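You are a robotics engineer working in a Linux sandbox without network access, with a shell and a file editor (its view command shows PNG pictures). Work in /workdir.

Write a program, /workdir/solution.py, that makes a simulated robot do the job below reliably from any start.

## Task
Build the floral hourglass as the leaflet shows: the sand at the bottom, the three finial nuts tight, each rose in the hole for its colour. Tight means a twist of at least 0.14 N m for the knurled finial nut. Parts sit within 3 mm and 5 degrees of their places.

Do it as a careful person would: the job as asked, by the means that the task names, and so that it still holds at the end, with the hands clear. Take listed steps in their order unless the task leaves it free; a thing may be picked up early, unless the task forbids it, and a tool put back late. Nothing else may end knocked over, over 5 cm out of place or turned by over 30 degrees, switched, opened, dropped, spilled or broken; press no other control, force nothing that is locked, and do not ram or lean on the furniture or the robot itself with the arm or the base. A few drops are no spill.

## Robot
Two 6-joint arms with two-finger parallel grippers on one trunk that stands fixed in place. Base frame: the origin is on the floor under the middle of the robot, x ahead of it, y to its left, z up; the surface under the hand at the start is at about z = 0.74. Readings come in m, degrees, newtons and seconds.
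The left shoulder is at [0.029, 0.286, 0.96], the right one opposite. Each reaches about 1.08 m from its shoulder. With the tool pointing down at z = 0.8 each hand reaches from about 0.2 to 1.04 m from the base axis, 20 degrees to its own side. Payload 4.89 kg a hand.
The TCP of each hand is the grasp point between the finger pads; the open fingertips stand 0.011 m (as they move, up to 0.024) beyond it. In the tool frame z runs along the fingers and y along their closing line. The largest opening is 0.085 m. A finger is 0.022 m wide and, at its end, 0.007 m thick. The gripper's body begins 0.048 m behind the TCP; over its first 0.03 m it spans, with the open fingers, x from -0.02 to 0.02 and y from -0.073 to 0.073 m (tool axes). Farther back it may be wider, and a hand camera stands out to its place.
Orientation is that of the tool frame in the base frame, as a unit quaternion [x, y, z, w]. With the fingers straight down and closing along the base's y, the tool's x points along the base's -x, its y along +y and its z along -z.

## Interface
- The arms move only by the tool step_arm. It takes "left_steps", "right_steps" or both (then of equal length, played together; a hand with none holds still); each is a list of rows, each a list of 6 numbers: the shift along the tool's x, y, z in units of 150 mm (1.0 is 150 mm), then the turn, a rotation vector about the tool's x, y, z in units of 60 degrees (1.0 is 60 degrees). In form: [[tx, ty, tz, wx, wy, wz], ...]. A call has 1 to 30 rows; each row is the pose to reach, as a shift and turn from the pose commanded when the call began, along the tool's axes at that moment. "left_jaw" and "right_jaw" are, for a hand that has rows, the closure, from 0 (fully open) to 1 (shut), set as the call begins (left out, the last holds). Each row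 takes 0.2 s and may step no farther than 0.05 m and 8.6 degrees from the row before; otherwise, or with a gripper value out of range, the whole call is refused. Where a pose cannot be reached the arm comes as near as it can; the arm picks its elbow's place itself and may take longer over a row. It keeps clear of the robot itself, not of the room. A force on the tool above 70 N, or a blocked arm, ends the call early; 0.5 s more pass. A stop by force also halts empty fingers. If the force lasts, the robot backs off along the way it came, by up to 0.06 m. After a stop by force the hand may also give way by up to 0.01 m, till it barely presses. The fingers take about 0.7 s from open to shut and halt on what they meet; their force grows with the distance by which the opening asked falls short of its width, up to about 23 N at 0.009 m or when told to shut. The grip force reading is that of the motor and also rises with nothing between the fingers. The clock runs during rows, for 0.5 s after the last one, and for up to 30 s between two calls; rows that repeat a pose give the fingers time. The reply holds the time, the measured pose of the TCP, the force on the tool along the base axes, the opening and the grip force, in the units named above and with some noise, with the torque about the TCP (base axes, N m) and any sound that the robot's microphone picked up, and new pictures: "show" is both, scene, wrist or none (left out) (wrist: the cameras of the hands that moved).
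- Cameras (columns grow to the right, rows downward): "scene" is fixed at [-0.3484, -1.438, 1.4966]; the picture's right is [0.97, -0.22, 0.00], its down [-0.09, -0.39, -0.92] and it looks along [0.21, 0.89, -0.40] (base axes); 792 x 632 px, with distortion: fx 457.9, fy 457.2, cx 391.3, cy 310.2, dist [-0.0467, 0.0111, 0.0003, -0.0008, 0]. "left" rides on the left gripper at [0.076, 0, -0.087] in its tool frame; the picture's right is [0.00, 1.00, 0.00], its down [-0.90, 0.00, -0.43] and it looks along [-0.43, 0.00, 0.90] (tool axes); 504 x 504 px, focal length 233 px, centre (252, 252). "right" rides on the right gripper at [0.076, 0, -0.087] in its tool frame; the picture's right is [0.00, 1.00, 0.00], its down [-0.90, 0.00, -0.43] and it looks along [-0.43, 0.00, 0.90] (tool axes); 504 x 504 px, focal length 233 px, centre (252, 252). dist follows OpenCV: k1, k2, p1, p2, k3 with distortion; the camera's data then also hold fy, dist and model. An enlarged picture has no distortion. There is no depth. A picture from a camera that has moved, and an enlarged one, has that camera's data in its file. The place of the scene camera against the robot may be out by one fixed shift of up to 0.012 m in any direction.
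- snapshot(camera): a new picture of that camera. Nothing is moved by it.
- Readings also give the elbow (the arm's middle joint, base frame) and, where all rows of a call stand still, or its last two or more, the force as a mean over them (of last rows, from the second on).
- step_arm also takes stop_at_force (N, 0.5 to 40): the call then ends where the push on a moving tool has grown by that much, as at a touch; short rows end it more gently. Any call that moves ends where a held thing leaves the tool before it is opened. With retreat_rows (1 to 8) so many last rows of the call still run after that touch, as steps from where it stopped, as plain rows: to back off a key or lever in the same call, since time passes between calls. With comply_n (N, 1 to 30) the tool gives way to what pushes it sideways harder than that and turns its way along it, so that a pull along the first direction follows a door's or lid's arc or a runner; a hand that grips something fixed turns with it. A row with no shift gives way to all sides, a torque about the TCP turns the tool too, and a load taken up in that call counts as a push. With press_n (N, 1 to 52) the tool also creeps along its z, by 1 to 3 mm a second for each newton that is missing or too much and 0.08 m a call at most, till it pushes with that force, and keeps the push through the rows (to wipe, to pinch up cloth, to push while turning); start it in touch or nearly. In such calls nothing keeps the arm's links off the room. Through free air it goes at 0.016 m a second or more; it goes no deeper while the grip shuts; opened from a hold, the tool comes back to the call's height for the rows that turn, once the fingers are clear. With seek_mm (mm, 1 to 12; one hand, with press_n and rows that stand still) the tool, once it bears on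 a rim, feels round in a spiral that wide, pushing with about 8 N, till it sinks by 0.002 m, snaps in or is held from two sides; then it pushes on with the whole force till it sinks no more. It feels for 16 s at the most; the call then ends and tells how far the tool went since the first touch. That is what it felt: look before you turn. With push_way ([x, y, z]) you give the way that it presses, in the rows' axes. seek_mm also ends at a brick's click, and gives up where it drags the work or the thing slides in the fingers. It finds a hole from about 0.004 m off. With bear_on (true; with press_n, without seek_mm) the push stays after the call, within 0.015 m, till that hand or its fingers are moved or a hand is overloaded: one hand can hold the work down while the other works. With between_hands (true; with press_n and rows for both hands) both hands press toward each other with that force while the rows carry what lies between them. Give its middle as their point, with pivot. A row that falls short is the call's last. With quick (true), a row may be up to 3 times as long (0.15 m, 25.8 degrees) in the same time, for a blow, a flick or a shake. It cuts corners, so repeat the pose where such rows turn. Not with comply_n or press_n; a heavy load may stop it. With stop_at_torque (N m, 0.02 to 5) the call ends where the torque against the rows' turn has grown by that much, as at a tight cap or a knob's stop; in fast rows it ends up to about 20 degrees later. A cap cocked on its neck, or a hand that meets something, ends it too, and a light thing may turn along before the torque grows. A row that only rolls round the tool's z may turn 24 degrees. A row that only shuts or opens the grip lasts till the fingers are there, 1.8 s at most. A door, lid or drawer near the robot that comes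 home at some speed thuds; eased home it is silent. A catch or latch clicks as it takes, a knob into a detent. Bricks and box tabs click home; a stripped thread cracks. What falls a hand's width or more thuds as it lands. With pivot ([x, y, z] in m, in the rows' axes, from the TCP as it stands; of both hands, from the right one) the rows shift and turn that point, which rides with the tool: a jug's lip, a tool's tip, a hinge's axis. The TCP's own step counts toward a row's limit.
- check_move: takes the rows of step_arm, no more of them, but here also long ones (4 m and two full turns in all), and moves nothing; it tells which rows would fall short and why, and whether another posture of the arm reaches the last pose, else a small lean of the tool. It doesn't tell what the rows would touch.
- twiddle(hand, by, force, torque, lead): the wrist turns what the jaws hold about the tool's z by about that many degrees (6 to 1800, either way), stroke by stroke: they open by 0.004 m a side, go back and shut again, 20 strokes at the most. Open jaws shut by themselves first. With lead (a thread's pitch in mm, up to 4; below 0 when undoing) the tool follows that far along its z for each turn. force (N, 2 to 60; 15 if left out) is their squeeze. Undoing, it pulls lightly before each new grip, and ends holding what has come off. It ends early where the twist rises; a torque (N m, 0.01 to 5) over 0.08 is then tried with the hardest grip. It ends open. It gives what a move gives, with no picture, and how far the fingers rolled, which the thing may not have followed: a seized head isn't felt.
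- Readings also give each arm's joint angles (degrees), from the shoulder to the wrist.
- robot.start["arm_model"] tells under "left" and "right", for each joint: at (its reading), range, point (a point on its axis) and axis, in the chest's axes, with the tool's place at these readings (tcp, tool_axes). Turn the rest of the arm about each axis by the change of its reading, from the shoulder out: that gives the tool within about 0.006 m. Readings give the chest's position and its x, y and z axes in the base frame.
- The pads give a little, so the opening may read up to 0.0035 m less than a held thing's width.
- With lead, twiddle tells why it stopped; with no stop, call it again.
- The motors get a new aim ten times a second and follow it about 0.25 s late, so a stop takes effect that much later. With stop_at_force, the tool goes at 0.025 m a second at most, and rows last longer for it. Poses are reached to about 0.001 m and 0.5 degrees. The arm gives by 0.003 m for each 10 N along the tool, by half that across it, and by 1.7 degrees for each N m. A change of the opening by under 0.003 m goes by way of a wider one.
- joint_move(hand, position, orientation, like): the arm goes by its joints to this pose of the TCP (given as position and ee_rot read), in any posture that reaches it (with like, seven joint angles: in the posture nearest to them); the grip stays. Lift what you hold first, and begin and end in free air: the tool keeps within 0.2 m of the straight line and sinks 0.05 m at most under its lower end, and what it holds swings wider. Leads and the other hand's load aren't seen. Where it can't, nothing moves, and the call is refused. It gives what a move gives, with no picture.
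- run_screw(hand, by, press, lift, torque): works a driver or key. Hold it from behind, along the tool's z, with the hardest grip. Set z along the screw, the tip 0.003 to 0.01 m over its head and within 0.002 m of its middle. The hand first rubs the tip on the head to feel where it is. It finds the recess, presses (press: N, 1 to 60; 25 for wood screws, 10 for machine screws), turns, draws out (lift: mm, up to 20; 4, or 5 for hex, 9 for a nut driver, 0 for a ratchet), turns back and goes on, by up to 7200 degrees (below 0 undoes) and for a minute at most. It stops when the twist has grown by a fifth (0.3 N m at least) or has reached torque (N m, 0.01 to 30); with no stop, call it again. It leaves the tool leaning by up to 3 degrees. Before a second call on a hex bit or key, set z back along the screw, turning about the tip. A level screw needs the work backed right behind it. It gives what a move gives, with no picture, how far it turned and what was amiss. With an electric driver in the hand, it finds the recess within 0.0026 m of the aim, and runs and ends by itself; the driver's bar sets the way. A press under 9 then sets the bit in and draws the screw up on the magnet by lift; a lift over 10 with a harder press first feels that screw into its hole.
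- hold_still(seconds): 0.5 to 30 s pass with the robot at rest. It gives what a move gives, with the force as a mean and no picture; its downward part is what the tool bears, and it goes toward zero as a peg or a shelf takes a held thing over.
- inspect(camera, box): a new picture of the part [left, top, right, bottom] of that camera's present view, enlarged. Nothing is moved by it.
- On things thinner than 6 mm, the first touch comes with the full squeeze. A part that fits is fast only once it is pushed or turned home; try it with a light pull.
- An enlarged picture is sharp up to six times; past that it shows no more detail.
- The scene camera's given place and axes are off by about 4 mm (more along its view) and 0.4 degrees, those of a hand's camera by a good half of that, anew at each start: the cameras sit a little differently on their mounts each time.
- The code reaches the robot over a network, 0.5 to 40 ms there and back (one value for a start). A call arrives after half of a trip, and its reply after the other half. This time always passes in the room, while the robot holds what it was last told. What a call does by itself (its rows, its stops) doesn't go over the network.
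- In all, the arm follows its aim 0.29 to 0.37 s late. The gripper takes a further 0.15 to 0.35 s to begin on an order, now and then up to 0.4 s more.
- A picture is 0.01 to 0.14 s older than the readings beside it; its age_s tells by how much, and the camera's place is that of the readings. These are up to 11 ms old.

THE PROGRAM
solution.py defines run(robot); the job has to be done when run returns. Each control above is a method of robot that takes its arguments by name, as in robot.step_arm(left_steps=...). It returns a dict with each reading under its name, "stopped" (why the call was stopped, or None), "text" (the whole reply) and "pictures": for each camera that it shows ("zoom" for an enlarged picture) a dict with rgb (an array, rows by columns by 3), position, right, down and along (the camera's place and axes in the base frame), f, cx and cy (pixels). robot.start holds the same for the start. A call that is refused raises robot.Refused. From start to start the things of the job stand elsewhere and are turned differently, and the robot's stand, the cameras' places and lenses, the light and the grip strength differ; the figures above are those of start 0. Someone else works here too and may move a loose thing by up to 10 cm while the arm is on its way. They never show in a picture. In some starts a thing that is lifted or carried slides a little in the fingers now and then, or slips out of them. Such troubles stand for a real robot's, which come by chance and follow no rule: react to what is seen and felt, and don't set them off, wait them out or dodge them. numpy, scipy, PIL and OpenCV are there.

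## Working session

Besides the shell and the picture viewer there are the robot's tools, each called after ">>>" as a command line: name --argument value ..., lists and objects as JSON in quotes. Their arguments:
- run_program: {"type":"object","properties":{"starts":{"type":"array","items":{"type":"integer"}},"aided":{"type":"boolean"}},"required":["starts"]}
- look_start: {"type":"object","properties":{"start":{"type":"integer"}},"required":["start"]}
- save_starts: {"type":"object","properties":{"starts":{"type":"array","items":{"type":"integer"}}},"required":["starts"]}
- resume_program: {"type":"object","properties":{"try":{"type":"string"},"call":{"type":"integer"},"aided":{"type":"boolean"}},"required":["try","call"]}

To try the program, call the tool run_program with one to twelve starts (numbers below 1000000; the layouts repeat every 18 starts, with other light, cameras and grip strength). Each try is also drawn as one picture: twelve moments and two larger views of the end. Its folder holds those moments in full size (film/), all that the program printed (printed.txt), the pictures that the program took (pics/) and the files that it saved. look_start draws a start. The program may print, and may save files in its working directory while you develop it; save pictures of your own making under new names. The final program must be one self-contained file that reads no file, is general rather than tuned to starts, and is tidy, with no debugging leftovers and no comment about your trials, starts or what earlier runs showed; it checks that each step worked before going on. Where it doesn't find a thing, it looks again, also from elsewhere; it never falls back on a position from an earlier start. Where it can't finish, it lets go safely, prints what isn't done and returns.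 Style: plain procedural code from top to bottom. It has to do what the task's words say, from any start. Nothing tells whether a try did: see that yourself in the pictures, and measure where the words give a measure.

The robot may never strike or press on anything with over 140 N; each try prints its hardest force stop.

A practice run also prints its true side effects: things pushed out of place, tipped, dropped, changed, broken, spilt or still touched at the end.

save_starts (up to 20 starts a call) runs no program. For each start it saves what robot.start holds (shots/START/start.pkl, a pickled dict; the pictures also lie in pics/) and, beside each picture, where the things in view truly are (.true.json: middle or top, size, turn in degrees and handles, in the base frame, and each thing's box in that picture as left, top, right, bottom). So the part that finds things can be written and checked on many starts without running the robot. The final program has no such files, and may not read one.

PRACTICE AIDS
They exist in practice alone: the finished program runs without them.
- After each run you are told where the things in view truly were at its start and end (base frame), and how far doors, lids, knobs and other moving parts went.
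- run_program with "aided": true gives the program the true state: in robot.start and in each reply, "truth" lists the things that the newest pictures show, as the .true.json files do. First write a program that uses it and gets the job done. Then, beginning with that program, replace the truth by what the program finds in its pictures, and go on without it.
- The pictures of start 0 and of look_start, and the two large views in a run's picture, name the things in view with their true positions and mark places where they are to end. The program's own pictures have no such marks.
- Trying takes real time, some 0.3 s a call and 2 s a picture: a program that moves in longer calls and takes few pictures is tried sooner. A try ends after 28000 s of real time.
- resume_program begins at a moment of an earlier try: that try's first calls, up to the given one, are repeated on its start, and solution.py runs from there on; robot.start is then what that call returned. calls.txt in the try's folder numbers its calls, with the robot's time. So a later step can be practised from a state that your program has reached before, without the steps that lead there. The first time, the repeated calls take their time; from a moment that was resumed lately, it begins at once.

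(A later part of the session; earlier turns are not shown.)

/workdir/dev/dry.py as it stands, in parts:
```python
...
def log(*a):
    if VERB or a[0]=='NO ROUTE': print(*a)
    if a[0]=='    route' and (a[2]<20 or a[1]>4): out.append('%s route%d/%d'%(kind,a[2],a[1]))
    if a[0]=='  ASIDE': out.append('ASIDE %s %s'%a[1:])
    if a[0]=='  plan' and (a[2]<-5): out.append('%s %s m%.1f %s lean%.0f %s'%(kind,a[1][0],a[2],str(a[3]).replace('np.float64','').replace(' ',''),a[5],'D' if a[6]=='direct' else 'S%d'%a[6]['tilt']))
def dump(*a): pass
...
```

>>> run_program --starts '[36,37,39,40,41,42,43,44,45,47,49]'

```text
start 36: the program ran to its end; ended at 1499 s after 1035 calls; force stops 0; side effects: none; picture: runs/019_start36/film.png
truly, at the start (base frame, m): sand glass middle [0.853, 0.035, 0.786], turned 133.0 degrees; brass top cup middle [0.733, -0.25, 0.764], turned -90.0 degrees; fluted pillar sleeve middle [0.526, 0.169, 0.771], turned 177.0 degrees; fluted pillar sleeve middle [0.505, 0.27, 0.771], turned -62.0 degrees; large pearl bead middle [0.477, 0.045, 0.748], turned 52.0 degrees; fluted pillar sleeve middle [0.478, 0.162, 0.762], turned -20.0 degrees; fluted pillar sleeve middle [0.669, 0.141, 0.771], turned -13.0 degrees; large pearl bead middle [0.616, 0.392, 0.748], turned 71.0 degrees; fluted pillar sleeve middle [0.833, 0.118, 0.762], turned -72.0 degrees; fluted pillar sleeve middle [0.506, 0.402, 0.762], turned -80.0 degrees; large pearl bead middle [0.477, 0.11, 0.748], turned -132.0 degrees; marble top plate middle [0.718, 0.265, 0.775], turned -90.0 degrees; pink silk rose head middle [0.658, -0.393, 0.76], turned 40.0 degrees; cream silk rose head middle [0.768, -0.142, 0.761], turned -123.0 degrees; pink silk rose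 head middle [0.587, -0.462, 0.757], turned -178.0 degrees; cream silk rose head middle [0.8, -0.419, 0.756], turned -70.0 degrees
truly, at the end (base frame, m): sand glass middle [0.676, -0.052, 0.825], turned 119.0 degrees; fluted pillar sleeve middle [0.721, -0.052, 0.857], turned -167.0 degrees; fluted pillar sleeve middle [0.655, -0.089, 0.857], turned -168.0 degrees; large pearl bead middle [0.655, -0.013, 0.826], turned 20.0 degrees; fluted pillar sleeve middle [0.654, -0.014, 0.857], turned -65.0 degrees; fluted pillar sleeve middle [0.655, -0.09, 0.795], turned 25.0 degrees; large pearl bead middle [0.721, -0.052, 0.826], turned 148.0 degrees; fluted pillar sleeve middle [0.655, -0.014, 0.795], turned -109.0 degrees; fluted pillar sleeve middle [0.721, -0.052, 0.795], turned 151.0 degrees; large pearl bead middle [0.655, -0.09, 0.826], turned -75.0 degrees; marble top plate middle [0.676, -0.052, 0.894], turned -90.0 degrees; pink silk rose head middle [0.695, 0.052, 0.777], turned 13.0 degrees; cream silk rose head middle [0.648, 0.033, 0.777], turned 0.0 degrees; pink silk rose head middle [0.647, -0.137, 0.777], turned -63.0 degrees; cream silk rose head middle [0.695, -0.157, 0.777], turned -48.0 degrees; orange silk rose head middle [0.677, -0.052, 0.912], turned -78.0 degrees
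Trying again: the nut slipped out
Trying again: the nut does not go in
The hourglass is built.

start 37: the program ran to its end; ended at 1202 s after 780 calls; force stops 0; side effects: none; picture: runs/019_start37/film.png
truly, at the start (base frame, m): sand glass middle [0.845, 0.139, 0.791], turned -91.0 degrees; brass top cup middle [0.733, -0.25, 0.764], turned -90.0 degrees; fluted pillar sleeve middle [0.479, 0.34, 0.762], turned 13.0 degrees; fluted pillar sleeve middle [0.644, 0.168, 0.771], turned 84.0 degrees; large pearl bead middle [0.512, 0.101, 0.757], turned 75.0 degrees; fluted pillar sleeve middle [0.468, 0.247, 0.762], turned -63.0 degrees; fluted pillar sleeve middle [0.583, 0.062, 0.771], turned -152.0 degrees; large pearl bead middle [0.467, 0.049, 0.748], turned 33.0 degrees; fluted pillar sleeve middle [0.573, 0.153, 0.771], turned -45.0 degrees; fluted pillar sleeve middle [0.462, 0.185, 0.762], turned 52.0 degrees; large pearl bead middle [0.484, -0.005, 0.748], turned -6.0 degrees; marble top plate middle [0.718, 0.265, 0.775], turned -90.0 degrees; pink silk rose head middle [0.749, -0.418, 0.773], turned 46.0 degrees; cream silk rose head middle [0.624, -0.373, 0.76], turned 95.0 degrees; pink silk rose head middle [0.548, -0.435, 0.76], turned -36.0 degrees; cream silk rose head middle [0.708, -0.479, 0.752], turned -84.0 degrees
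truly, at the end (base frame, m): sand glass middle [0.678, -0.05, 0.825], turned -156.0 degrees; fluted pillar sleeve middle [0.656, -0.089, 0.857], turned -94.0 degrees; fluted pillar sleeve middle [0.657, -0.088, 0.795], turned 157.0 degrees; large pearl bead middle [0.657, -0.012, 0.826], turned 27.0 degrees; fluted pillar sleeve middle [0.722, -0.051, 0.795], turned -56.0 degrees; fluted pillar sleeve middle [0.657, -0.012, 0.795], turned 126.0 degrees; large pearl bead middle [0.722, -0.05, 0.826], turned 43.0 degrees; fluted pillar sleeve middle [0.722, -0.051, 0.857], turned -51.0 degrees; fluted pillar sleeve middle [0.656, -0.013, 0.857], turned 6.0 degrees; large pearl bead middle [0.656, -0.089, 0.826], turned 67.0 degrees; marble top plate middle [0.678, -0.05, 0.894], turned -90.0 degrees; pink silk rose head middle [0.648, -0.135, 0.777], turned -153.0 degrees; cream silk rose head middle [0.696, -0.156, 0.777], turned 60.0 degrees; pink silk rose head middle [0.697, 0.054, 0.777], turned -105.0 degrees; cream silk rose head middle [0.648, 0.035, 0.777], turned 90.0 degrees; orange silk rose head middle [0.678, -0.05, 0.912], turned -106.0 degrees
The hourglass is built.

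start 39: the program ran to its end; ended at 1230 s after 760 calls; force stops 0; side effects: none; picture: runs/019_start39/film.png
truly, at the start (base frame, m): sand glass middle [0.58, 0.147, 0.801], turned -172.0 degrees; brass top cup middle [0.533, -0.25, 0.764], turned -90.0 degrees; fluted pillar sleeve middle [0.318, 0.159, 0.771], turned 107.0 degrees; fluted pillar sleeve middle [0.332, 0.225, 0.771], turned 25.0 degrees; large pearl bead middle [0.581, 0.057, 0.757], turned -152.0 degrees; fluted pillar sleeve middle [0.285, 0.302, 0.762], turned 60.0 degrees; fluted pillar sleeve middle [0.36, 0.353, 0.771], turned 159.0 degrees; fluted pillar sleeve middle [0.439, 0.442, 0.762], turned 158.0 degrees; fluted pillar sleeve middle [0.368, -0.009, 0.771], turned -114.0 degrees; large pearl bead middle [0.329, -0.291, 0.757], turned -3.0 degrees; marble top plate middle [0.518, 0.265, 0.775], turned -90.0 degrees; pink silk rose head middle [0.379, -0.049, 0.76], turned -178.0 degrees; cream silk rose head middle [0.404, -0.275, 0.761], turned -73.0 degrees; pink silk rose head middle [0.573, -0.332, 0.76], turned 91.0 degrees; cream silk rose head middle [0.505, -0.512, 0.752], turned 15.0 degrees; orange silk rose head middle [0.415, -0.469, 0.756], turned 4.0 degrees
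truly, at the end (base frame, m): sand glass middle [0.477, -0.05, 0.825], turned 128.0 degrees; fluted pillar sleeve middle [0.456, -0.088, 0.795], turned -18.0 degrees; fluted pillar sleeve middle [0.456, -0.013, 0.795], turned -25.0 degrees; large pearl bead middle [0.456, -0.012, 0.826], turned 161.0 degrees; fluted pillar sleeve middle [0.456, -0.012, 0.857], turned -167.0 degrees; fluted pillar sleeve middle [0.455, -0.088, 0.857], turned 54.0 degrees; large pearl bead middle [0.455, -0.089, 0.826], turned -12.0 degrees; fluted pillar sleeve middle [0.522, -0.051, 0.795], turned -68.0 degrees; fluted pillar sleeve middle [0.522, -0.05, 0.857], turned -41.0 degrees; large pearl bead middle [0.521, -0.05, 0.826], turned 4.0 degrees; marble top plate middle [0.478, -0.05, 0.894], turned -90.0 degrees; pink silk rose head middle [0.495, 0.055, 0.777], turned 141.0 degrees; cream silk rose head middle [0.447, 0.035, 0.777], turned 92.0 degrees; pink silk rose head middle [0.448, -0.136, 0.777], turned 45.0 degrees; cream silk rose head middle [0.496, -0.156, 0.777], turned -1.0 degrees; orange silk rose head middle [0.477, -0.051, 0.912], turned 165.0 degrees
The hourglass is built.

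start 40: the program ran to its end; ended at 1247 s after 813 calls; force stops 0; side effects: none; picture: runs/019_start40/film.png
truly, at the start (base frame, m): sand glass middle [0.617, 0.154, 0.801], turned -179.0 degrees; brass top cup middle [0.733, -0.25, 0.764], turned -90.0 degrees; fluted pillar sleeve middle [0.574, 0.283, 0.771], turned -56.0 degrees; fluted pillar sleeve middle [0.588, 0.027, 0.771], turned 100.0 degrees; large pearl bead middle [0.835, 0.312, 0.748], turned -95.0 degrees; fluted pillar sleeve middle [0.474, 0.116, 0.746], turned 100.0 degrees; fluted pillar sleeve middle [0.81, 0.01, 0.762], turned 107.0 degrees; large pearl bead middle [0.677, 0.179, 0.757], turned 139.0 degrees; fluted pillar sleeve middle [0.584, 0.093, 0.771], turned 165.0 degrees; fluted pillar sleeve middle [0.55, 0.048, 0.771], turned 67.0 degrees; large pearl bead middle [0.515, -0.264, 0.757], turned 42.0 degrees; marble top plate middle [0.718, 0.265, 0.775], turned -90.0 degrees; pink silk rose head middle [0.51, -0.47, 0.752], turned -84.0 degrees; cream silk rose head middle [0.801, -0.151, 0.756], turned -54.0 degrees; pink silk rose head middle [0.725, -0.4, 0.76], turned -57.0 degrees; cream silk rose head middle [0.801, -0.365, 0.756], turned -39.0 degrees
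truly, at the end (base frame, m): sand glass middle [0.678, -0.05, 0.825], turned -179.0 degrees; fluted pillar sleeve middle [0.656, -0.012, 0.795], turned -130.0 degrees; fluted pillar sleeve middle [0.656, -0.088, 0.795], turned 169.0 degrees; large pearl bead middle [0.656, -0.012, 0.826], turned -157.0 degrees; fluted pillar sleeve middle [0.656, -0.089, 0.857], turned 98.0 degrees; fluted pillar sleeve middle [0.656, -0.012, 0.857], turned 50.0 degrees; large pearl bead middle [0.722, -0.05, 0.826], turned 150.0 degrees; fluted pillar sleeve middle [0.722, -0.05, 0.795], turned 141.0 degrees; fluted pillar sleeve middle [0.722, -0.051, 0.857], turned 69.0 degrees; large pearl bead middle [0.656, -0.089, 0.826], turned 125.0 degrees; marble top plate middle [0.678, -0.05, 0.894], turned -90.0 degrees; pink silk rose head middle [0.696, 0.055, 0.777], turned -6.0 degrees; cream silk rose head middle [0.647, 0.035, 0.777], turned -90.0 degrees; pink silk rose head middle [0.647, -0.135, 0.777], turned 0.0 degrees; cream silk rose head middle [0.695, -0.155, 0.777], turned 61.0 degrees; orange silk rose head middle [0.678, -0.05, 0.912], turned 165.0 degrees
Trying again: the nut is not where it was
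The hourglass is built.

start 41: the program ran to its end; ended at 1183 s after 754 calls; force stops 0; side effects: none; picture: runs/019_start41/film.png
truly, at the start (base frame, m): sand glass middle [0.849, 0.112, 0.795], turned -155.0 degrees; brass top cup middle [0.733, -0.25, 0.764], turned -90.0 degrees; fluted pillar sleeve middle [0.668, 0.379, 0.762], turned 107.0 degrees; fluted pillar sleeve middle [0.589, 0.053, 0.771], turned 15.0 degrees; large pearl bead middle [0.461, -0.146, 0.748], turned -128.0 degrees; fluted pillar sleeve middle [0.558, 0.386, 0.762], turned 65.0 degrees; fluted pillar sleeve middle [0.503, 0.156, 0.771], turned -64.0 degrees; large pearl bead middle [0.878, 0.193, 0.748], turned -88.0 degrees; fluted pillar sleeve middle [0.504, 0.092, 0.771], turned 55.0 degrees; fluted pillar sleeve middle [0.466, 0.363, 0.762], turned 121.0 degrees; large pearl bead middle [0.511, 0.308, 0.757], turned -66.0 degrees; marble top plate middle [0.718, 0.265, 0.775], turned -90.0 degrees; pink silk rose head middle [0.892, -0.36, 0.751], turned -119.0 degrees; cream silk rose head middle [0.471, -0.434, 0.764], turned 75.0 degrees; pink silk rose head middle [0.521, -0.298, 0.761], turned -172.0 degrees; cream silk rose head middle [0.81, -0.106, 0.751], turned 143.0 degrees
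truly, at the end (base frame, m): sand glass middle [0.678, -0.05, 0.825], turned 140.0 degrees; fluted pillar sleeve middle [0.723, -0.051, 0.857], turned 166.0 degrees; fluted pillar sleeve middle [0.656, -0.012, 0.795], turned -23.0 degrees; large pearl bead middle [0.657, -0.012, 0.826], turned -9.0 degrees; fluted pillar sleeve middle [0.656, -0.088, 0.795], turned -7.0 degrees; fluted pillar sleeve middle [0.656, -0.088, 0.857], turned 11.0 degrees; large pearl bead middle [0.722, -0.05, 0.826], turned -73.0 degrees; fluted pillar sleeve middle [0.657, -0.012, 0.857], turned 9.0 degrees; fluted pillar sleeve middle [0.722, -0.05, 0.795], turned 137.0 degrees; large pearl bead middle [0.657, -0.089, 0.826], turned -168.0 degrees; marble top plate middle [0.678, -0.05, 0.894], turned -90.0 degrees; pink silk rose head middle [0.696, 0.055, 0.777], turned 18.0 degrees; cream silk rose head middle [0.696, -0.155, 0.777], turned 160.0 degrees; pink silk rose head middle [0.648, -0.135, 0.777], turned -149.0 degrees; cream silk rose head middle [0.648, 0.035, 0.777], turned 59.0 degrees; orange silk rose head middle [0.679, -0.051, 0.912], turned 135.0 degrees
The hourglass is built.

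start 42: the program ran to its end; ended at 1209 s after 791 calls; force stops 0; side effects: none; picture: runs/019_start42/film.png
truly, at the start (base frame, m): sand glass middle [0.759, 0.161, 0.801], turned -13.0 degrees; brass top cup middle [0.733, -0.25, 0.764], turned -90.0 degrees; fluted pillar sleeve middle [0.78, 0.099, 0.771], turned -157.0 degrees; fluted pillar sleeve middle [0.827, 0.162, 0.762], turned 88.0 degrees; large pearl bead middle [0.774, -0.088, 0.757], turned -19.0 degrees; fluted pillar sleeve middle [0.677, 0.18, 0.771], turned -126.0 degrees; fluted pillar sleeve middle [0.819, 0.018, 0.762], turned -110.0 degrees; large pearl bead middle [0.585, 0.2, 0.757], turned -120.0 degrees; fluted pillar sleeve middle [0.473, 0.322, 0.746], turned 89.0 degrees; fluted pillar sleeve middle [0.716, 0.389, 0.762], turned 158.0 degrees; large pearl bead middle [0.484, 0.101, 0.748], turned 85.0 degrees; marble top plate middle [0.718, 0.265, 0.775], turned -90.0 degrees; pink silk rose head middle [0.578, -0.486, 0.751], turned 145.0 degrees; cream silk rose head middle [0.571, -0.414, 0.76], turned -61.0 degrees; pink silk rose head middle [0.776, -0.352, 0.76], turned 56.0 degrees; cream silk rose head middle [0.811, -0.512, 0.751], turned -124.0 degrees
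truly, at the end (base frame, m): sand glass middle [0.679, -0.05, 0.825], turned -8.0 degrees; fluted pillar sleeve middle [0.656, -0.012, 0.857], turned 143.0 degrees; fluted pillar sleeve middle [0.656, -0.088, 0.795], turned -33.0 degrees; large pearl bead middle [0.656, -0.012, 0.826], turned -101.0 degrees; fluted pillar sleeve middle [0.722, -0.05, 0.795], turned -108.0 degrees; fluted pillar sleeve middle [0.722, -0.051, 0.857], turned -111.0 degrees; large pearl bead middle [0.722, -0.051, 0.826], turned -106.0 degrees; fluted pillar sleeve middle [0.656, -0.088, 0.857], turned 97.0 degrees; fluted pillar sleeve middle [0.655, -0.012, 0.795], turned 140.0 degrees; large pearl bead middle [0.656, -0.088, 0.826], turned 139.0 degrees; marble top plate middle [0.678, -0.05, 0.894], turned -90.0 degrees; pink silk rose head middle [0.697, 0.054, 0.777], turned -31.0 degrees; cream silk rose head middle [0.696, -0.156, 0.777], turned 75.0 degrees; pink silk rose head middle [0.647, -0.135, 0.777], turned -60.0 degrees; cream silk rose head middle [0.648, 0.036, 0.777], turned -29.0 degrees; orange silk rose head middle [0.678, -0.05, 0.912], turned 113.0 degrees
Trying again: the glass slipped out
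The hourglass is built.

start 43: the program ran to its end; ended at 1289 s after 839 calls; force stops 0; side effects: none; picture: runs/019_start43/film.png
truly, at the start (base frame, m): sand glass middle [0.847, 0.011, 0.801], turned -175.0 degrees; brass top cup middle [0.783, -0.25, 0.764], turned -90.0 degrees; fluted pillar sleeve middle [0.515, 0.088, 0.762], turned 60.0 degrees; fluted pillar sleeve middle [0.694, 0.118, 0.771], turned 169.0 degrees; large pearl bead middle [0.699, 0.358, 0.757], turned -99.0 degrees; fluted pillar sleeve middle [0.627, 0.088, 0.771], turned 86.0 degrees; fluted pillar sleeve middle [0.872, 0.26, 0.746], turned 74.0 degrees; large pearl bead middle [0.536, 0.237, 0.748], turned 15.0 degrees; fluted pillar sleeve middle [0.628, 0.255, 0.771], turned -36.0 degrees; fluted pillar sleeve middle [0.646, 0.163, 0.771], turned 5.0 degrees; large pearl bead middle [0.55, 0.309, 0.757], turned -9.0 degrees; marble top plate middle [0.768, 0.265, 0.775], turned -90.0 degrees; pink silk rose head middle [0.642, -0.336, 0.76], turned -175.0 degrees; cream silk rose head middle [0.686, -0.445, 0.761], turned 80.0 degrees; pink silk rose head middle [0.579, -0.299, 0.773], turned -130.0 degrees; cream silk rose head middle [0.681, -0.508, 0.752], turned 115.0 degrees
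truly, at the end (base frame, m): sand glass middle [0.728, -0.049, 0.825], turned -175.0 degrees; fluted pillar sleeve middle [0.706, -0.087, 0.795], turned 108.0 degrees; fluted pillar sleeve middle [0.772, -0.049, 0.857], turned 51.0 degrees; large pearl bead middle [0.772, -0.049, 0.826], turned 150.0 degrees; fluted pillar sleeve middle [0.706, -0.011, 0.795], turned -160.0 degrees; fluted pillar sleeve middle [0.706, -0.088, 0.857], turned 84.0 degrees; large pearl bead middle [0.706, -0.088, 0.826], turned 70.0 degrees; fluted pillar sleeve middle [0.706, -0.011, 0.857], turned -95.0 degrees; fluted pillar sleeve middle [0.773, -0.05, 0.795], turned -168.0 degrees; large pearl bead middle [0.706, -0.011, 0.826], turned -56.0 degrees; marble top plate middle [0.728, -0.05, 0.894], turned -90.0 degrees; pink silk rose head middle [0.746, 0.055, 0.777], turned 0.0 degrees; cream silk rose head middle [0.747, -0.155, 0.777], turned 136.0 degrees; pink silk rose head middle [0.698, -0.136, 0.777], turned -90.0 degrees; cream silk rose head middle [0.698, 0.036, 0.777], turned -132.0 degrees; orange silk rose head middle [0.728, -0.05, 0.912], turned -166.0 degrees
The hourglass is built.

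start 44: the program ran to its end; ended at 1211 s after 736 calls; force stops 0; side effects: none; picture: runs/019_start44/film.png
truly, at the start (base frame, m): sand glass middle [0.543, 0.129, 0.801], turned 2.0 degrees; brass top cup middle [0.633, -0.25, 0.764], turned -90.0 degrees; fluted pillar sleeve middle [0.464, -0.003, 0.771], turned 32.0 degrees; fluted pillar sleeve middle [0.717, 0.182, 0.762], turned -46.0 degrees; large pearl bead middle [0.411, 0.122, 0.757], turned -157.0 degrees; fluted pillar sleeve middle [0.519, 0.271, 0.771], turned 2.0 degrees; fluted pillar sleeve middle [0.461, 0.299, 0.771], turned 81.0 degrees; large pearl bead middle [0.389, 0.378, 0.748], turned 38.0 degrees; fluted pillar sleeve middle [0.724, 0.228, 0.746], turned -103.0 degrees; fluted pillar sleeve middle [0.374, 0.102, 0.762], turned 35.0 degrees; large pearl bead middle [0.493, 0.195, 0.757], turned 156.0 degrees; marble top plate middle [0.618, 0.265, 0.775], turned -90.0 degrees; pink silk rose head middle [0.451, -0.101, 0.774], turned -162.0 degrees; cream silk rose head middle [0.719, -0.408, 0.756], turned 109.0 degrees; pink silk rose head middle [0.492, -0.297, 0.761], turned 105.0 degrees; cream silk rose head middle [0.388, -0.415, 0.751], turned 79.0 degrees
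truly, at the end (base frame, m): sand glass middle [0.578, -0.051, 0.825], turned 3.0 degrees; fluted pillar sleeve middle [0.622, -0.05, 0.795], turned 16.0 degrees; fluted pillar sleeve middle [0.556, -0.089, 0.795], turned -167.0 degrees; large pearl bead middle [0.556, -0.089, 0.826], turned -87.0 degrees; fluted pillar sleeve middle [0.555, -0.089, 0.857], turned -82.0 degrees; fluted pillar sleeve middle [0.555, -0.012, 0.795], turned -4.0 degrees; large pearl bead middle [0.621, -0.05, 0.826], turned 151.0 degrees; marble top plate middle [0.577, -0.05, 0.894], turned -90.0 degrees; pink silk rose head middle [0.45, -0.101, 0.773], turned -162.0 degrees; cream silk rose head middle [0.718, -0.408, 0.756], turned 109.0 degrees; pink silk rose head middle [0.595, 0.055, 0.777], turned -18.0 degrees; cream silk rose head middle [0.548, 0.035, 0.777], turned -28.0 degrees; orange silk rose head middle [0.528, -0.422, 0.773], turned 3.0 degrees; knurled finial nut middle [0.555, -0.012, 0.897], turned 161.0 degrees; knurled finial nut middle [0.621, -0.05, 0.897], turned 84.0 degrees; knurled finial nut middle [0.555, -0.088, 0.897], turned -34.0 degrees
Trying again: the fingers missed the sleeve
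Trying again: the sleeve is not where it was
Trying again: the fingers met something above the cream rose
Trying again: the fingers met something above the cream rose
Trying again: the fingers met something above the cream rose
Trying again: the fingers met something above the cream rose
Trying again: the fingers met something above the cream rose
Trying again: there is no way to take the cream rose
^^^^
  File "solution.py", line 1056, in play
    reply = call("step_arm", **options)
  File "solution.py", line 993, in call
    trace(control, arguments)  #D
    ~~~~~^^^^^^^^^^^^^^^^^^^^
  File "solution.py", line 1950, in trace
    if r['clock'] > CAP or _n.get('set', 0) > 9: raise TimeoutError('cap')
                                                 ^^^^^^^^^^^^^^^^^^^^^^^^^
TimeoutError: cap

start 45: the program ran to its end; ended at 981 s after 657 calls; force stops 0; side effects: none; picture: runs/019_start45/film.png
truly, at the start (base frame, m): sand glass middle [0.953, 0.09, 0.786], turned -53.0 degrees; brass top cup middle [0.833, -0.25, 0.764], turned -90.0 degrees; fluted pillar sleeve middle [0.603, 0.296, 0.771], turned -15.0 degrees; fluted pillar sleeve middle [0.625, 0.014, 0.771], turned 69.0 degrees; large pearl bead middle [0.712, 0.196, 0.757], turned -8.0 degrees; fluted pillar sleeve middle [0.684, 0.09, 0.771], turned -63.0 degrees; fluted pillar sleeve middle [0.628, 0.331, 0.771], turned -163.0 degrees; large pearl bead middle [0.733, 0.345, 0.757], turned 142.0 degrees; fluted pillar sleeve middle [0.595, 0.383, 0.762], turned 3.0 degrees; fluted pillar sleeve middle [0.609, 0.167, 0.771], turned -43.0 degrees; large pearl bead middle [0.684, -0.028, 0.757], turned 69.0 degrees; marble top plate middle [0.818, 0.265, 0.775], turned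 -90.0 degrees; pink silk rose head middle [0.909, -0.115, 0.752], turned 52.0 degrees; cream silk rose head middle [0.602, -0.058, 0.761], turned 0.0 degrees; pink silk rose head middle [0.893, -0.38, 0.757], turned -63.0 degrees; cream silk rose head middle [0.803, -0.481, 0.752], turned -126.0 degrees
truly, at the end (base frame, m): sand glass middle [0.778, -0.049, 0.825], turned -82.0 degrees; fluted pillar sleeve middle [0.756, -0.088, 0.857], turned 44.0 degrees; fluted pillar sleeve middle [0.822, -0.051, 0.857], turned 83.0 degrees; large pearl bead middle [0.756, -0.089, 0.826], turned -16.0 degrees; fluted pillar sleeve middle [0.822, -0.05, 0.795], turned -85.0 degrees; fluted pillar sleeve middle [0.756, -0.011, 0.795], turned -51.0 degrees; large pearl bead middle [0.756, -0.011, 0.826], turned 147.0 degrees; fluted pillar sleeve middle [0.756, -0.088, 0.795], turned -59.0 degrees; fluted pillar sleeve middle [0.756, -0.012, 0.857], turned -102.0 degrees; large pearl bead middle [0.822, -0.051, 0.826], turned 32.0 degrees; marble top plate middle [0.779, -0.049, 0.894], turned -90.0 degrees; pink silk rose head middle [0.908, -0.115, 0.752], turned 56.0 degrees; cream silk rose head middle [0.572, -0.094, 0.751], turned -145.0 degrees; pink silk rose head middle [0.894, -0.38, 0.757], turned -63.0 degrees; cream silk rose head middle [0.803, -0.481, 0.752], turned -125.0 degrees; orange silk rose head middle [0.628, -0.156, 0.761], turned -75.0 degrees
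Trying again: the fingers met something above the nut
Trying again: the fingers met something above the nut
Trying again: the fingers met something above the nut
Trying again: the left arm does not get there
Trying again: the fingers met something above the nut
Trying again: the fingers met something above the nut
^^^^
  File "solution.py", line 1056, in play
    reply = call("step_arm", **options)
  File "solution.py", line 993, in call
    trace(control, arguments)  #D
    ~~~~~^^^^^^^^^^^^^^^^^^^^
  File "solution.py", line 1950, in trace
    if r['clock'] > CAP or _n.get('set', 0) > 9: raise TimeoutError('cap')
                                                 ^^^^^^^^^^^^^^^^^^^^^^^^^
TimeoutError: cap

start 47: the program ran to its end; ended at 1435 s after 978 calls; force stops 0; side effects: none; picture: runs/019_start47/film.png
truly, at the start (base frame, m): sand glass middle [0.858, 0.059, 0.789], turned 135.0 degrees; brass top cup middle [0.733, -0.25, 0.764], turned -90.0 degrees; fluted pillar sleeve middle [0.669, 0.131, 0.771], turned 162.0 degrees; fluted pillar sleeve middle [0.601, 0.271, 0.771], turned -10.0 degrees; large pearl bead middle [0.793, 0.124, 0.757], turned -137.0 degrees; fluted pillar sleeve middle [0.479, 0.025, 0.762], turned -150.0 degrees; fluted pillar sleeve middle [0.463, 0.129, 0.762], turned 33.0 degrees; large pearl bead middle [0.51, 0.355, 0.757], turned -167.0 degrees; fluted pillar sleeve middle [0.629, 0.382, 0.762], turned -4.0 degrees; fluted pillar sleeve middle [0.737, 0.355, 0.771], turned -76.0 degrees; large pearl bead middle [0.62, 0.171, 0.757], turned -52.0 degrees; marble top plate middle [0.718, 0.265, 0.775], turned -90.0 degrees; pink silk rose head middle [0.643, -0.407, 0.761], turned -47.0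 degrees; cream silk rose head middle [0.628, -0.495, 0.752], turned -44.0 degrees; pink silk rose head middle [0.786, -0.434, 0.773], turned -46.0 degrees; cream silk rose head middle [0.635, -0.265, 0.761], turned -70.0 degrees
truly, at the end (base frame, m): sand glass middle [0.679, -0.049, 0.825], turned 154.0 degrees; fluted pillar sleeve middle [0.722, -0.051, 0.795], turned 138.0 degrees; fluted pillar sleeve middle [0.656, -0.012, 0.857], turned -75.0 degrees; large pearl bead middle [0.656, -0.012, 0.826], turned 150.0 degrees; fluted pillar sleeve middle [0.722, -0.049, 0.857], turned -135.0 degrees; fluted pillar sleeve middle [0.657, -0.012, 0.795], turned -9.0 degrees; large pearl bead middle [0.657, -0.088, 0.826], turned 103.0 degrees; fluted pillar sleeve middle [0.656, -0.088, 0.795], turned -46.0 degrees; fluted pillar sleeve middle [0.656, -0.088, 0.857], turned 40.0 degrees; large pearl bead middle [0.722, -0.05, 0.826], turned -51.0 degrees; marble top plate middle [0.678, -0.049, 0.894], turned -90.0 degrees; pink silk rose head middle [0.696, 0.056, 0.777], turned 37.0 degrees; cream silk rose head middle [0.696, -0.155, 0.777], turned -38.0 degrees; pink silk rose head middle [0.648, -0.135, 0.777], turned -92.0 degrees; cream silk rose head middle [0.648, 0.035, 0.777], turned 56.0 degrees; orange silk rose head middle [0.678, -0.049, 0.912], turned -167.0 degrees
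Trying again: the nut does not go in
Trying again: the pink rose has moved
Trying again: the pink rose is not where it was
The hourglass is built.

start 49: the program ran to its end; ended at 1275 s after 850 calls; force stops 0; side effects: none; picture: runs/019_start49/film.png
truly, at the start (base frame, m): sand glass middle [0.855, 0.016, 0.79], turned 72.0 degrees; brass top cup middle [0.733, -0.25, 0.764], turned -90.0 degrees; fluted pillar sleeve middle [0.487, 0.381, 0.762], turned -160.0 degrees; fluted pillar sleeve middle [0.566, 0.145, 0.771], turned 9.0 degrees; large pearl bead middle [0.618, 0.16, 0.757], turned -29.0 degrees; fluted pillar sleeve middle [0.528, 0.39, 0.762], turned -176.0 degrees; fluted pillar sleeve middle [0.805, 0.134, 0.762], turned -148.0 degrees; large pearl bead middle [0.505, -0.126, 0.757], turned 91.0 degrees; fluted pillar sleeve middle [0.632, 0.293, 0.771], turned 167.0 degrees; fluted pillar sleeve middle [0.469, 0.214, 0.762], turned 47.0 degrees; large pearl bead middle [0.812, -0.162, 0.748], turned 1.0 degrees; marble top plate middle [0.718, 0.265, 0.775], turned -90.0 degrees; pink silk rose head middle [0.649, -0.28, 0.76], turned 60.0 degrees; cream silk rose head middle [0.562, -0.465, 0.756], turned -24.0 degrees; pink silk rose head middle [0.802, -0.276, 0.756], turned 149.0 degrees; cream silk rose head middle [0.721, -0.445, 0.76], turned -15.0 degrees
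truly, at the end (base frame, m): sand glass middle [0.679, -0.051, 0.825], turned 78.0 degrees; fluted pillar sleeve middle [0.722, -0.051, 0.857], turned 65.0 degrees; fluted pillar sleeve middle [0.656, -0.013, 0.795], turned -34.0 degrees; large pearl bead middle [0.722, -0.051, 0.826], turned -43.0 degrees; fluted pillar sleeve middle [0.722, -0.05, 0.795], turned -169.0 degrees; fluted pillar sleeve middle [0.656, -0.089, 0.857], turned -91.0 degrees; large pearl bead middle [0.656, -0.089, 0.826], turned 125.0 degrees; fluted pillar sleeve middle [0.655, -0.013, 0.857], turned 104.0 degrees; fluted pillar sleeve middle [0.656, -0.088, 0.795], turned 143.0 degrees; large pearl bead middle [0.656, -0.012, 0.826], turned -60.0 degrees; marble top plate middle [0.678, -0.05, 0.894], turned -90.0 degrees; pink silk rose head middle [0.696, 0.055, 0.777], turned -105.0 degrees; cream silk rose head middle [0.648, 0.035, 0.777], turned 30.0 degrees; pink silk rose head middle [0.648, -0.135, 0.777], turned 180.0 degrees; cream silk rose head middle [0.696, -0.156, 0.777], turned 124.0 degrees; orange silk rose head middle [0.679, -0.051, 0.912], turned -83.0 degrees
The hourglass is built.
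```

```bash
cd /workdir; python3 dev/sum.py 019_start{36,40,42,44,45,47} | grep "==\|SETB\|SEAR\|ASID" | cut -c1-430
```

```text
== 019_start36
 646 nut [t0 .89 r-2] SETB:the nut slipped out SEAR: b8 [t0 .88 r-2] h555 b9 F10(-0,2) F8 h465 b9 F11 F11 F11 F11(-1,2) F7 th3.81/5/5/4/4/3 tw2.9:0! s77 F5@568
 852 nut [t0 .93 r-3] h76 b9(-0.5,-0.8,0.2) F8 h757 b9 F9 F7 th0.44 th0.07 th0.46 F9 F9 h76 b9 F6 th0.46 th0.26 F8 F9 F10 F8 F10 F9 F10 F10 SETB:the nut does not go in [t0 .91 r-3] h664 b9(-0.4,-0.2,-0.2) F11 h664 b9 F12 F12 F12 F7 th4.06/6/6/5/4/3 tw2.5:1! s77 F5@813
== 019_start40
 765 nut [t0 .00 SETB:ut is not where it was SEAR: b7 [t0 .91 r-7S] [t0 .86 r-3] h757 b9 F8 h766 b9 F5 th0.88 th3.55/4/3/3/2/1 tw1.3:8! s77 
== 019_start42
  52 glass [t0 .87 l-1] SETB:the glass slipped out SEAR: b8 [t0 .83 l-1] h89 b9 . F-0 s97 
== 019_start44
 435 sleev [t90 .87 l-13S] SETB:gers missed the sleeve [t90 .00 SETB:ve is not where it was SEAR: b8 [t89 .87 l-12S] [t0 .91 l-1] h877 b9 . F1 s58 
1094 cream [t76 .85 r-21S] SETB:g above the cream rose [t76 .85 r-22S] SETB:g above the cream rose [t76 .83 r-23S] SETB:g above the cream rose [t76 .85 r-26S] SETB:g above the cream rose [t76 .83 r-27S] SETB:g above the cream rose [t76 .86 SETB:to take the cream rose Trac:ost recent call last): F2@729 end 
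== 019_start45
 878 nut [t117 .67 r-16S] SETB:omething above the nut [t116 .64 r-16S] SETB:omething above the nut [t116 .67 r-19S] SETB:omething above the nut [t117 .70 l-19S] SETB:arm does not get there [t116 .68 r-20S] SETB:omething above the nut [t120 .68 r-22S] SETB:omething above the nut Trac:ost recent call last): F2@653 end 
== 019_start47
 778 nut [t0 .40 r-2] h566 b9 F11 h(0,-0,0|12)776 b10 F11 F11 F11 F11 h666 b9 F11 F11 F11 F11 F11 F10 F11 F11 F11 SETB:the nut does not go in [t121 .71 r-16S] [t87 .60 r-11S] [t0 .92 r-3] h778 b9 F5 th-0.78 th3.61/4/3/2/2/1 tw0.6:1! s87 
1241 pink [t180 .79 r-13S] SETB:he pink rose has moved [t180 .00 SETB:se is not where it was SEAR: b9 [t180 .79 r-12S] [t65 .92 r-3] h968 b9 . F0 s88 
```

```bash
cd /workdir && awk '/STEP nut/{n++} n>=1' runs/019_start45/log.txt | grep -A3 "last look\|  look\|plan \|out of\|SETB" | grep "look\|plan\|force': 5\|SETB" | sed 's/np.float64//g; s/stopped in.*/STOP/' | cut -c1-175 | tail -32
```

```text
 764.5   look nut(567.3,-199.4,754.8 t0/43 s0.52) -> nut(568.3,-198.9,751.6 t0/166 s0.82) 0.05 [179, 180]
 764.5   plan right -1.99 ((0, 1, 0), 9.5, 0.8, -0.9) lean 0.04 direct
 766.6   last look nut(568.3,-198.9,751.7 t0/180 s0.89) 0.93 181
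 771.3       . 554 r 15 {'stop_at_force': 5} [ 570.2 -196.2  769.7] F [-0.2, 0.0, 0.0] Tz 0.01 gap 38.2 j7 -5.4 
 881.9   look nut(570.6,-125.8,748.7 t116/-150 s0.52) -> nut(570.4,-126.7,749.1 t117/-146 s0.67) -1.71 [189, 190]
 881.9   plan right -16.16 ((-96, 0, 0), 5.1, 0.4, -15.1) lean 20.8 {'centre': array([ 718.2, -279.5,  760. ]), 'tilt': 90, 'entry': 0, 'release': 3, 'cost': 15}
 887.5   last look nut(570.5,-126.9,749.4 t117/-147 s0.71) 0.69 191
 890.3       . 612 r 15 {'stop_at_force': 5} [ 567.9 -129.6  794.2] F [0.2, 0.1, 1.3] Tz -0.01 gap 38.1 j7 -18.9 STOP
 890.3 SETBACK the fingers met something above the nut
 895.5   look nut(570.4,-126.7,749.9 t117/-146 s0.67) -> nut(570.3,-126.7,749.6 t116/-146 s0.64) -1.26 [192, 193]
 895.5   plan right -16.4 ((96, 0, 0), 5.1, 0.6, -15.1) lean 19.55 {'centre': array([ 718.2, -279.5,  760. ]), 'tilt': 90, 'entry': 0, 'release': 3, 'cost': 15}
 904.2   last look nut(570.3,-126.7,750.0 t116/-146 s0.74) 0.75 194
 907.2       . 621 r 15 {'stop_at_force': 5} [ 566.5 -130.1  793.6] F [0.4, -1.4, 0.9] Tz 0.0 gap 38.3 j7 160.9 STOP
 907.2 SETBACK the fingers met something above the nut
 914.9   look nut(570.3,-126.7,750.3 t116/-146 s0.64) -> nut(570.4,-126.9,749.3 t116/-146 s0.67) -1.53 [195, 196]
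 914.9   plan right -19.17 ((-96, 0, 0), 5.0, 3.4, -15.1) lean 19.94 {'centre': array([ 718.2, -279.5,  760. ]), 'tilt': 90, 'entry': 0, 'release': 3, 'cost': 15}
 922.2   last look nut(570.3,-126.9,749.6 t116/-146 s0.72) 0.71 197
 925.1       . 630 r 15 {'stop_at_force': 5} [ 568.6 -126.7  795.7] F [-0.6, 0.1, 1.1] Tz -0.03 gap 37.6 j7 -18.6 STOP
 925.1 SETBACK the fingers met something above the nut
 930.2   look nut(570.4,-126.9,750.1 t116/-146 s0.67) -> nut(570.5,-126.7,749.4 t117/-146 s0.70) -1.37 [198, 199]
 930.2   plan left -18.85 ((56, 1, -3.5), 4.8, 7.4, -10.8) lean 60.64 {'centre': array([763.3, 170.5, 761.3]), 'tilt': 12, 'entry': 0, 'release': 3, 'cost': 9}
 941.4 SETBACK the left arm does not get there
 951.1   look nut(570.5,-126.7,750.1 t117/-146 s0.70) -> nut(570.4,-126.8,749.4 t116/-147 s0.68) -1.44 [200, 201]
 951.1   plan right -20.4 ((120, 0, 0), 3.8, 3.0, -15.9) lean 3.85 {'centre': array([ 718.2, -279.5,  760. ]), 'tilt': 90, 'entry': 0, 'release': 3, 'cost': 15}
 960.5   last look nut(570.3,-126.5,749.9 t116/-147 s0.65) 0.61 202
 963.4       . 647 r 15 {'stop_at_force': 5} [ 574.2 -125.4  797.1] F [0.1, 0.2, -0.1] Tz 0.02 gap 37.7 j7 163.9 STOP
 963.4 SETBACK the fingers met something above the nut
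 971.1   look nut(570.4,-126.8,750.1 t116/-147 s0.68) -> nut(570.4,-126.7,749.9 t120/-148 s0.68) -0.58 [203, 204]
 971.1   plan right -21.67 ((-144, 0, -7), 3.8, 3.8, -16.6) lean 26.29 {'centre': array([ 718.2, -279.5,  760. ]), 'tilt': 90, 'entry': 0, 'release': 3, 'cost': 15}
 977.0   last look nut(570.4,-126.4,750.1 t120/-147 s0.75) 0.77 205
 979.7       . 656 r 15 {'stop_at_force': 5} [ 572.  -119.5  803.3] F [0.7, 0.8, 0.9] Tz -0.01 gap 37.7 j7 3.2 STOP
 979.7 SETBACK the fingers met something above the nut
```

```bash
cd /workdir && for s in 36 37 39 40 41 42 43 44 45 47 49; do grep -h "calibrated" runs/019_start$s/log.txt | sed 's/array//g; s/  */ /g' | cut -c1-200; python3 dev/sum.py 019_start$s | grep -o "tw[-0-9.]*\|^ *[0-9]* \(glass\|cup\|plate\).*" | sed 's/\[.*\]//; s/^ *[0-9]* //' | tr '\n' ' '; echo; done; awk '/STEP nut/{n++} n>=1' runs/019_start36/log.txt | grep -v "^ *[0-9.]* *\(v\|e\|route\) " | sed 's/np.float64//g; s/stopped in.*/STOP/' | cut -c1-175 | sed -n '4,18p'
```

```text
 51.6 calibrated 0.96 [677.6 -50.3 772.1] 0.0 [([ 2.6, 0.8, 4. , -0.1, 0.2, 0. , 0.3, -0. , -0.6, 0.6]), ([ 0.2, 0.4, 5.2, -0.3, -0. , -0. , -0.1, 0. , 0.6, -0.6])]
glass  h88 b9 . F-0 s76  cup  h68 b9 . F-0 s88  plate  h67 b9 . F-1 s77  tw0.6 tw2.9 tw2.5 
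 51.1 calibrated 0.95 [678.1 -50.8 772.6] -0.01 [([ 0.8, 3.8, -3.6, 0. , 0. , 0.2, 0.5, 0.5, 0.2, -0.4]), ([-2. , -1.5, 3.8, -0.1, 0.1, 0. , -0.3, -0.5, -0.2, 0.4])]
glass  h88 b9 . F-0 s76  cup  h48 b9 . F-1 s88  plate  h77 b9 . F-1 s76  tw-0.1 tw0.2 tw1.0 
 55.1 calibrated 0.97 [478. -49.9 772.4] -0.05 [([-1.6, 0.6, -0.8, 0.3, -0.3, 0.2, 0. , -0.5, -0.1, 0.6]), ([-0.4, -0.1, 1. , -0.2, -0.2, 0.1, 0. , 0.5, 0.1, -0.6])]
glass  h88 b9 . F-0 s86  cup  h58 b9 . F-1 s88  plate  h56 b9 . F-1 s87  tw-0.2 tw1.6 tw0.8 
 52.4 calibrated 0.97 [677.7 -50. 772.4] 0.07 [([ 1.4, -0.1, 3.3, -0.1, 0.3, -0. , -0. , -0. , -0.6, 0.9]), ([ 0.6, -0.9, 0.3, -0. , 0. , -0. , 0. , 0. , 0.6, -0.9])]
glass  h88 b9 . F-0 s86  cup  h38 b9 . F-1 s88  plate  h76 b9 . F-1 s77  tw-0.0 tw1.6 tw1.3 
 52.5 calibrated 0.97 [678.1 -50. 773. ] 0.04 [([ 2. , 2. , 1.3, -0. , 0. , 0.1, 0.1, 0.5, -0.2, 0.7]), ([ 0.8, 1. , -3.3, 0.2, -0.2, -0. , 0.4, -0.5, 0.2, -0.8])]
glass  h88 b9 . F-0 s76  cup  h58 b9 . F-0 s88  plate  h(-0,-0,5|0)76 b9 . F-1 s77  tw0.9 tw1.1 tw-0.5 tw-0.6 
 52.3 calibrated 0.97 [677.7 -50.1 772.4] -0.01 [([ 1.4, -0.9, 3.1, -0. , 0.1, 0.3, 0. , 0.4, 0.2, 0.7]), ([-0.4, -1.4, 1.7, 0. , 0. , 0.3, 0. , -0.4, -0.2, -0.6])]
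glass  h89 b9 . F-0 s97  cup  h68 b9 . F-1 s88  plate  h76 b9 . F6 F6 F6 F6 F6 F4(2,-2) h76 b9 . F-0 s76  tw0.9 tw1.2 tw1.1 
 53.4 calibrated 0.97 [728.1 -50.2 772.3] -0.03 [([ 1.6, 1.2, -1.3, -0.1, -0. , -0.2, 0.1, 0.2, 0.5, 0.4]), ([ 0.9, 1.7, -1.6, -0.1, -0.2, -0. , 0. , -0.2, -0.5, -0.4])]
glass  h89 b9 . F-0 s77  cup  h58 b9 . F-1 s88  plate  h77 b9 F11 h77 b9 . F-1 s77  tw0.4 tw0.7 tw0.3 
 54.5 calibrated 0.96 [577.8 -49.8 772.2] 0.02 [([ 0.7, 0.8, -2.9, -0.2, 0.1, -0.1, -0. , -0.5, -0.3, 0.5]), ([ 0.2, -0.1, -6.5, -0.1, 0.2, -0.1, -0.1, 0.5, 0.3, -0.5])]
glass  h79 b9 . F-0 s97  cup  h48 b9 . F-1 s88  plate  h76 b9 . F-1 s77  tw0.4 tw1.4 tw0.6 
 51.7 calibrated 0.96 [778.3 -50. 773.1] -0.01 [([ 0.3, -1.1, -1.6, 0.2, 0.2, 0.2, 0.1, -0.2, 0.3, 0.7]), ([ 2.1, -0.2, -1.6, 0.1, -0.1, -0.3, 0.2, 0.2, -0.3, -0.7])]
glass  h78 b9 . F0 s86  cup  h48 b9 . F-1 s88  plate  h76 b9 . F5(-1,-2) F-1 s77  tw0.7 tw1.6 
 51.6 calibrated 0.96 [678.1 -49.9 772.9] 0.06 [([-2.7, -0.1, -3.2, 0. , 0.2, 0.1, 0.2, -0.4, -0.1, 0.4]), ([-2.2, 1.2, -0.5, -0.1, 0. , -0.2, 0.1, 0.4, 0.1, -0.5])]
glass  h89 b9 . F-0 s96  cup  h77 b9 . F-1 s88  plate  h76 b9 . F-0 s76  tw1.8 tw0.7 tw0.6 
 52.2 calibrated 0.97 [677.7 -50.2 772.3] 0.09 [([ 0.3, 0.3, -0.3, 0. , 0.3, -0. , -0. , 0.5, -0.3, 1. ]), ([ 1.5, 5. , 3.1, 0. , 0. , 0.1, -0.1, -0.5, 0.3, -1. ])]
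glass  h88 b9 . F-0 s97  cup  h58 b9 . F-1 s88  plate  h(-0,0,4|0)77 b9 . F-1 s77  tw-0.2 tw1.1 tw-0.6 
 526.5       . 406 r 5 {'right_jaw': 0.0} [ 667.9 -188.3  847.7] F [-1.1, 0.6, 0.4] Tz 0.0 gap 85.0 j7 68.6 
 526.5   look nut(583.0,-180.3,759.3 t0/77 s0.83) -> nut(582.7,-180.2,759.9 t0/101 s0.88) 0.81 [156, 157]
 526.5   plan right -1.66 ((0, 1, 0), 9.9, 0.8, -0.6) lean 0.04 direct
 528.9       . 408 r 6 {'right_jaw': 0.56} [ 581.4 -180.2  833.5] F [-0.2, -0.3, 0.3] Tz -0.01 gap 37.9 j7 70.8 
 528.9   last look nut(582.7,-180.1,759.8 t0/140 s0.85) 0.83 158
 530.0       . 410 r 2 {} [ 581.4 -180.   826.1] F [-1.3, -0.6, 0.3] Tz 0.02 gap 37.9 j7 70.8 
 533.6       . 411 r 15 {'stop_at_force': 5} [ 582.4 -179.   779.3] F [0.3, 1.6, -0.1] Tz 0.02 gap 37.9 j7 70.8 
 535.1       . 412 r 1 {'right_jaw': 1.0} [ 582.3 -179.1  779.4] F [-1.2, -0.2, 1.2] Tz 0.02 gap 21.2 j7 70.8 
 535.1   gripped 21.2 21.8 [-0.4  1.   0.4]
 536.5       . 413 r 4 {'stop_at_force': 12} [ 583.3 -179.8  791. ] F [-0.3, -0.4, -0.3] Tz 0.01 gap 21.2 j7 70.8 
 537.7       . 414 r 3 {} [ 583.8 -180.5  834.2] F [-0.3, -0.8, 0.1] Tz 0.02 gap 21.2 j7 70.7 
 544.4       . 415 r 30 {} [722.8 -49.9 948.4] F [-0.8, -0.4, -0.2] Tz 0.0 gap 21.2 j7 -115.8 
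 545.5       . 416 r 2 {} [722.9 -49.9 948.3] F [0.1, 0.3, -0.5] Tz 0.03 gap 21.2 j7 -115.8 
 548.5       . 418 r 12 {} [722.  -50.9 947.7] F [-1.1, -0.5, -0.4] Tz 0.0 gap 20.9 j7 -161.1 
 548.5   held [(array([-0.2,  0.6,  0.1]), (0.1), [0.75, 0.67, 0.65]), (array([-0.2,  0.6,  0.1]), (0.1), [0.75, 0.67, 0.65])] [159, 160, 161]
```

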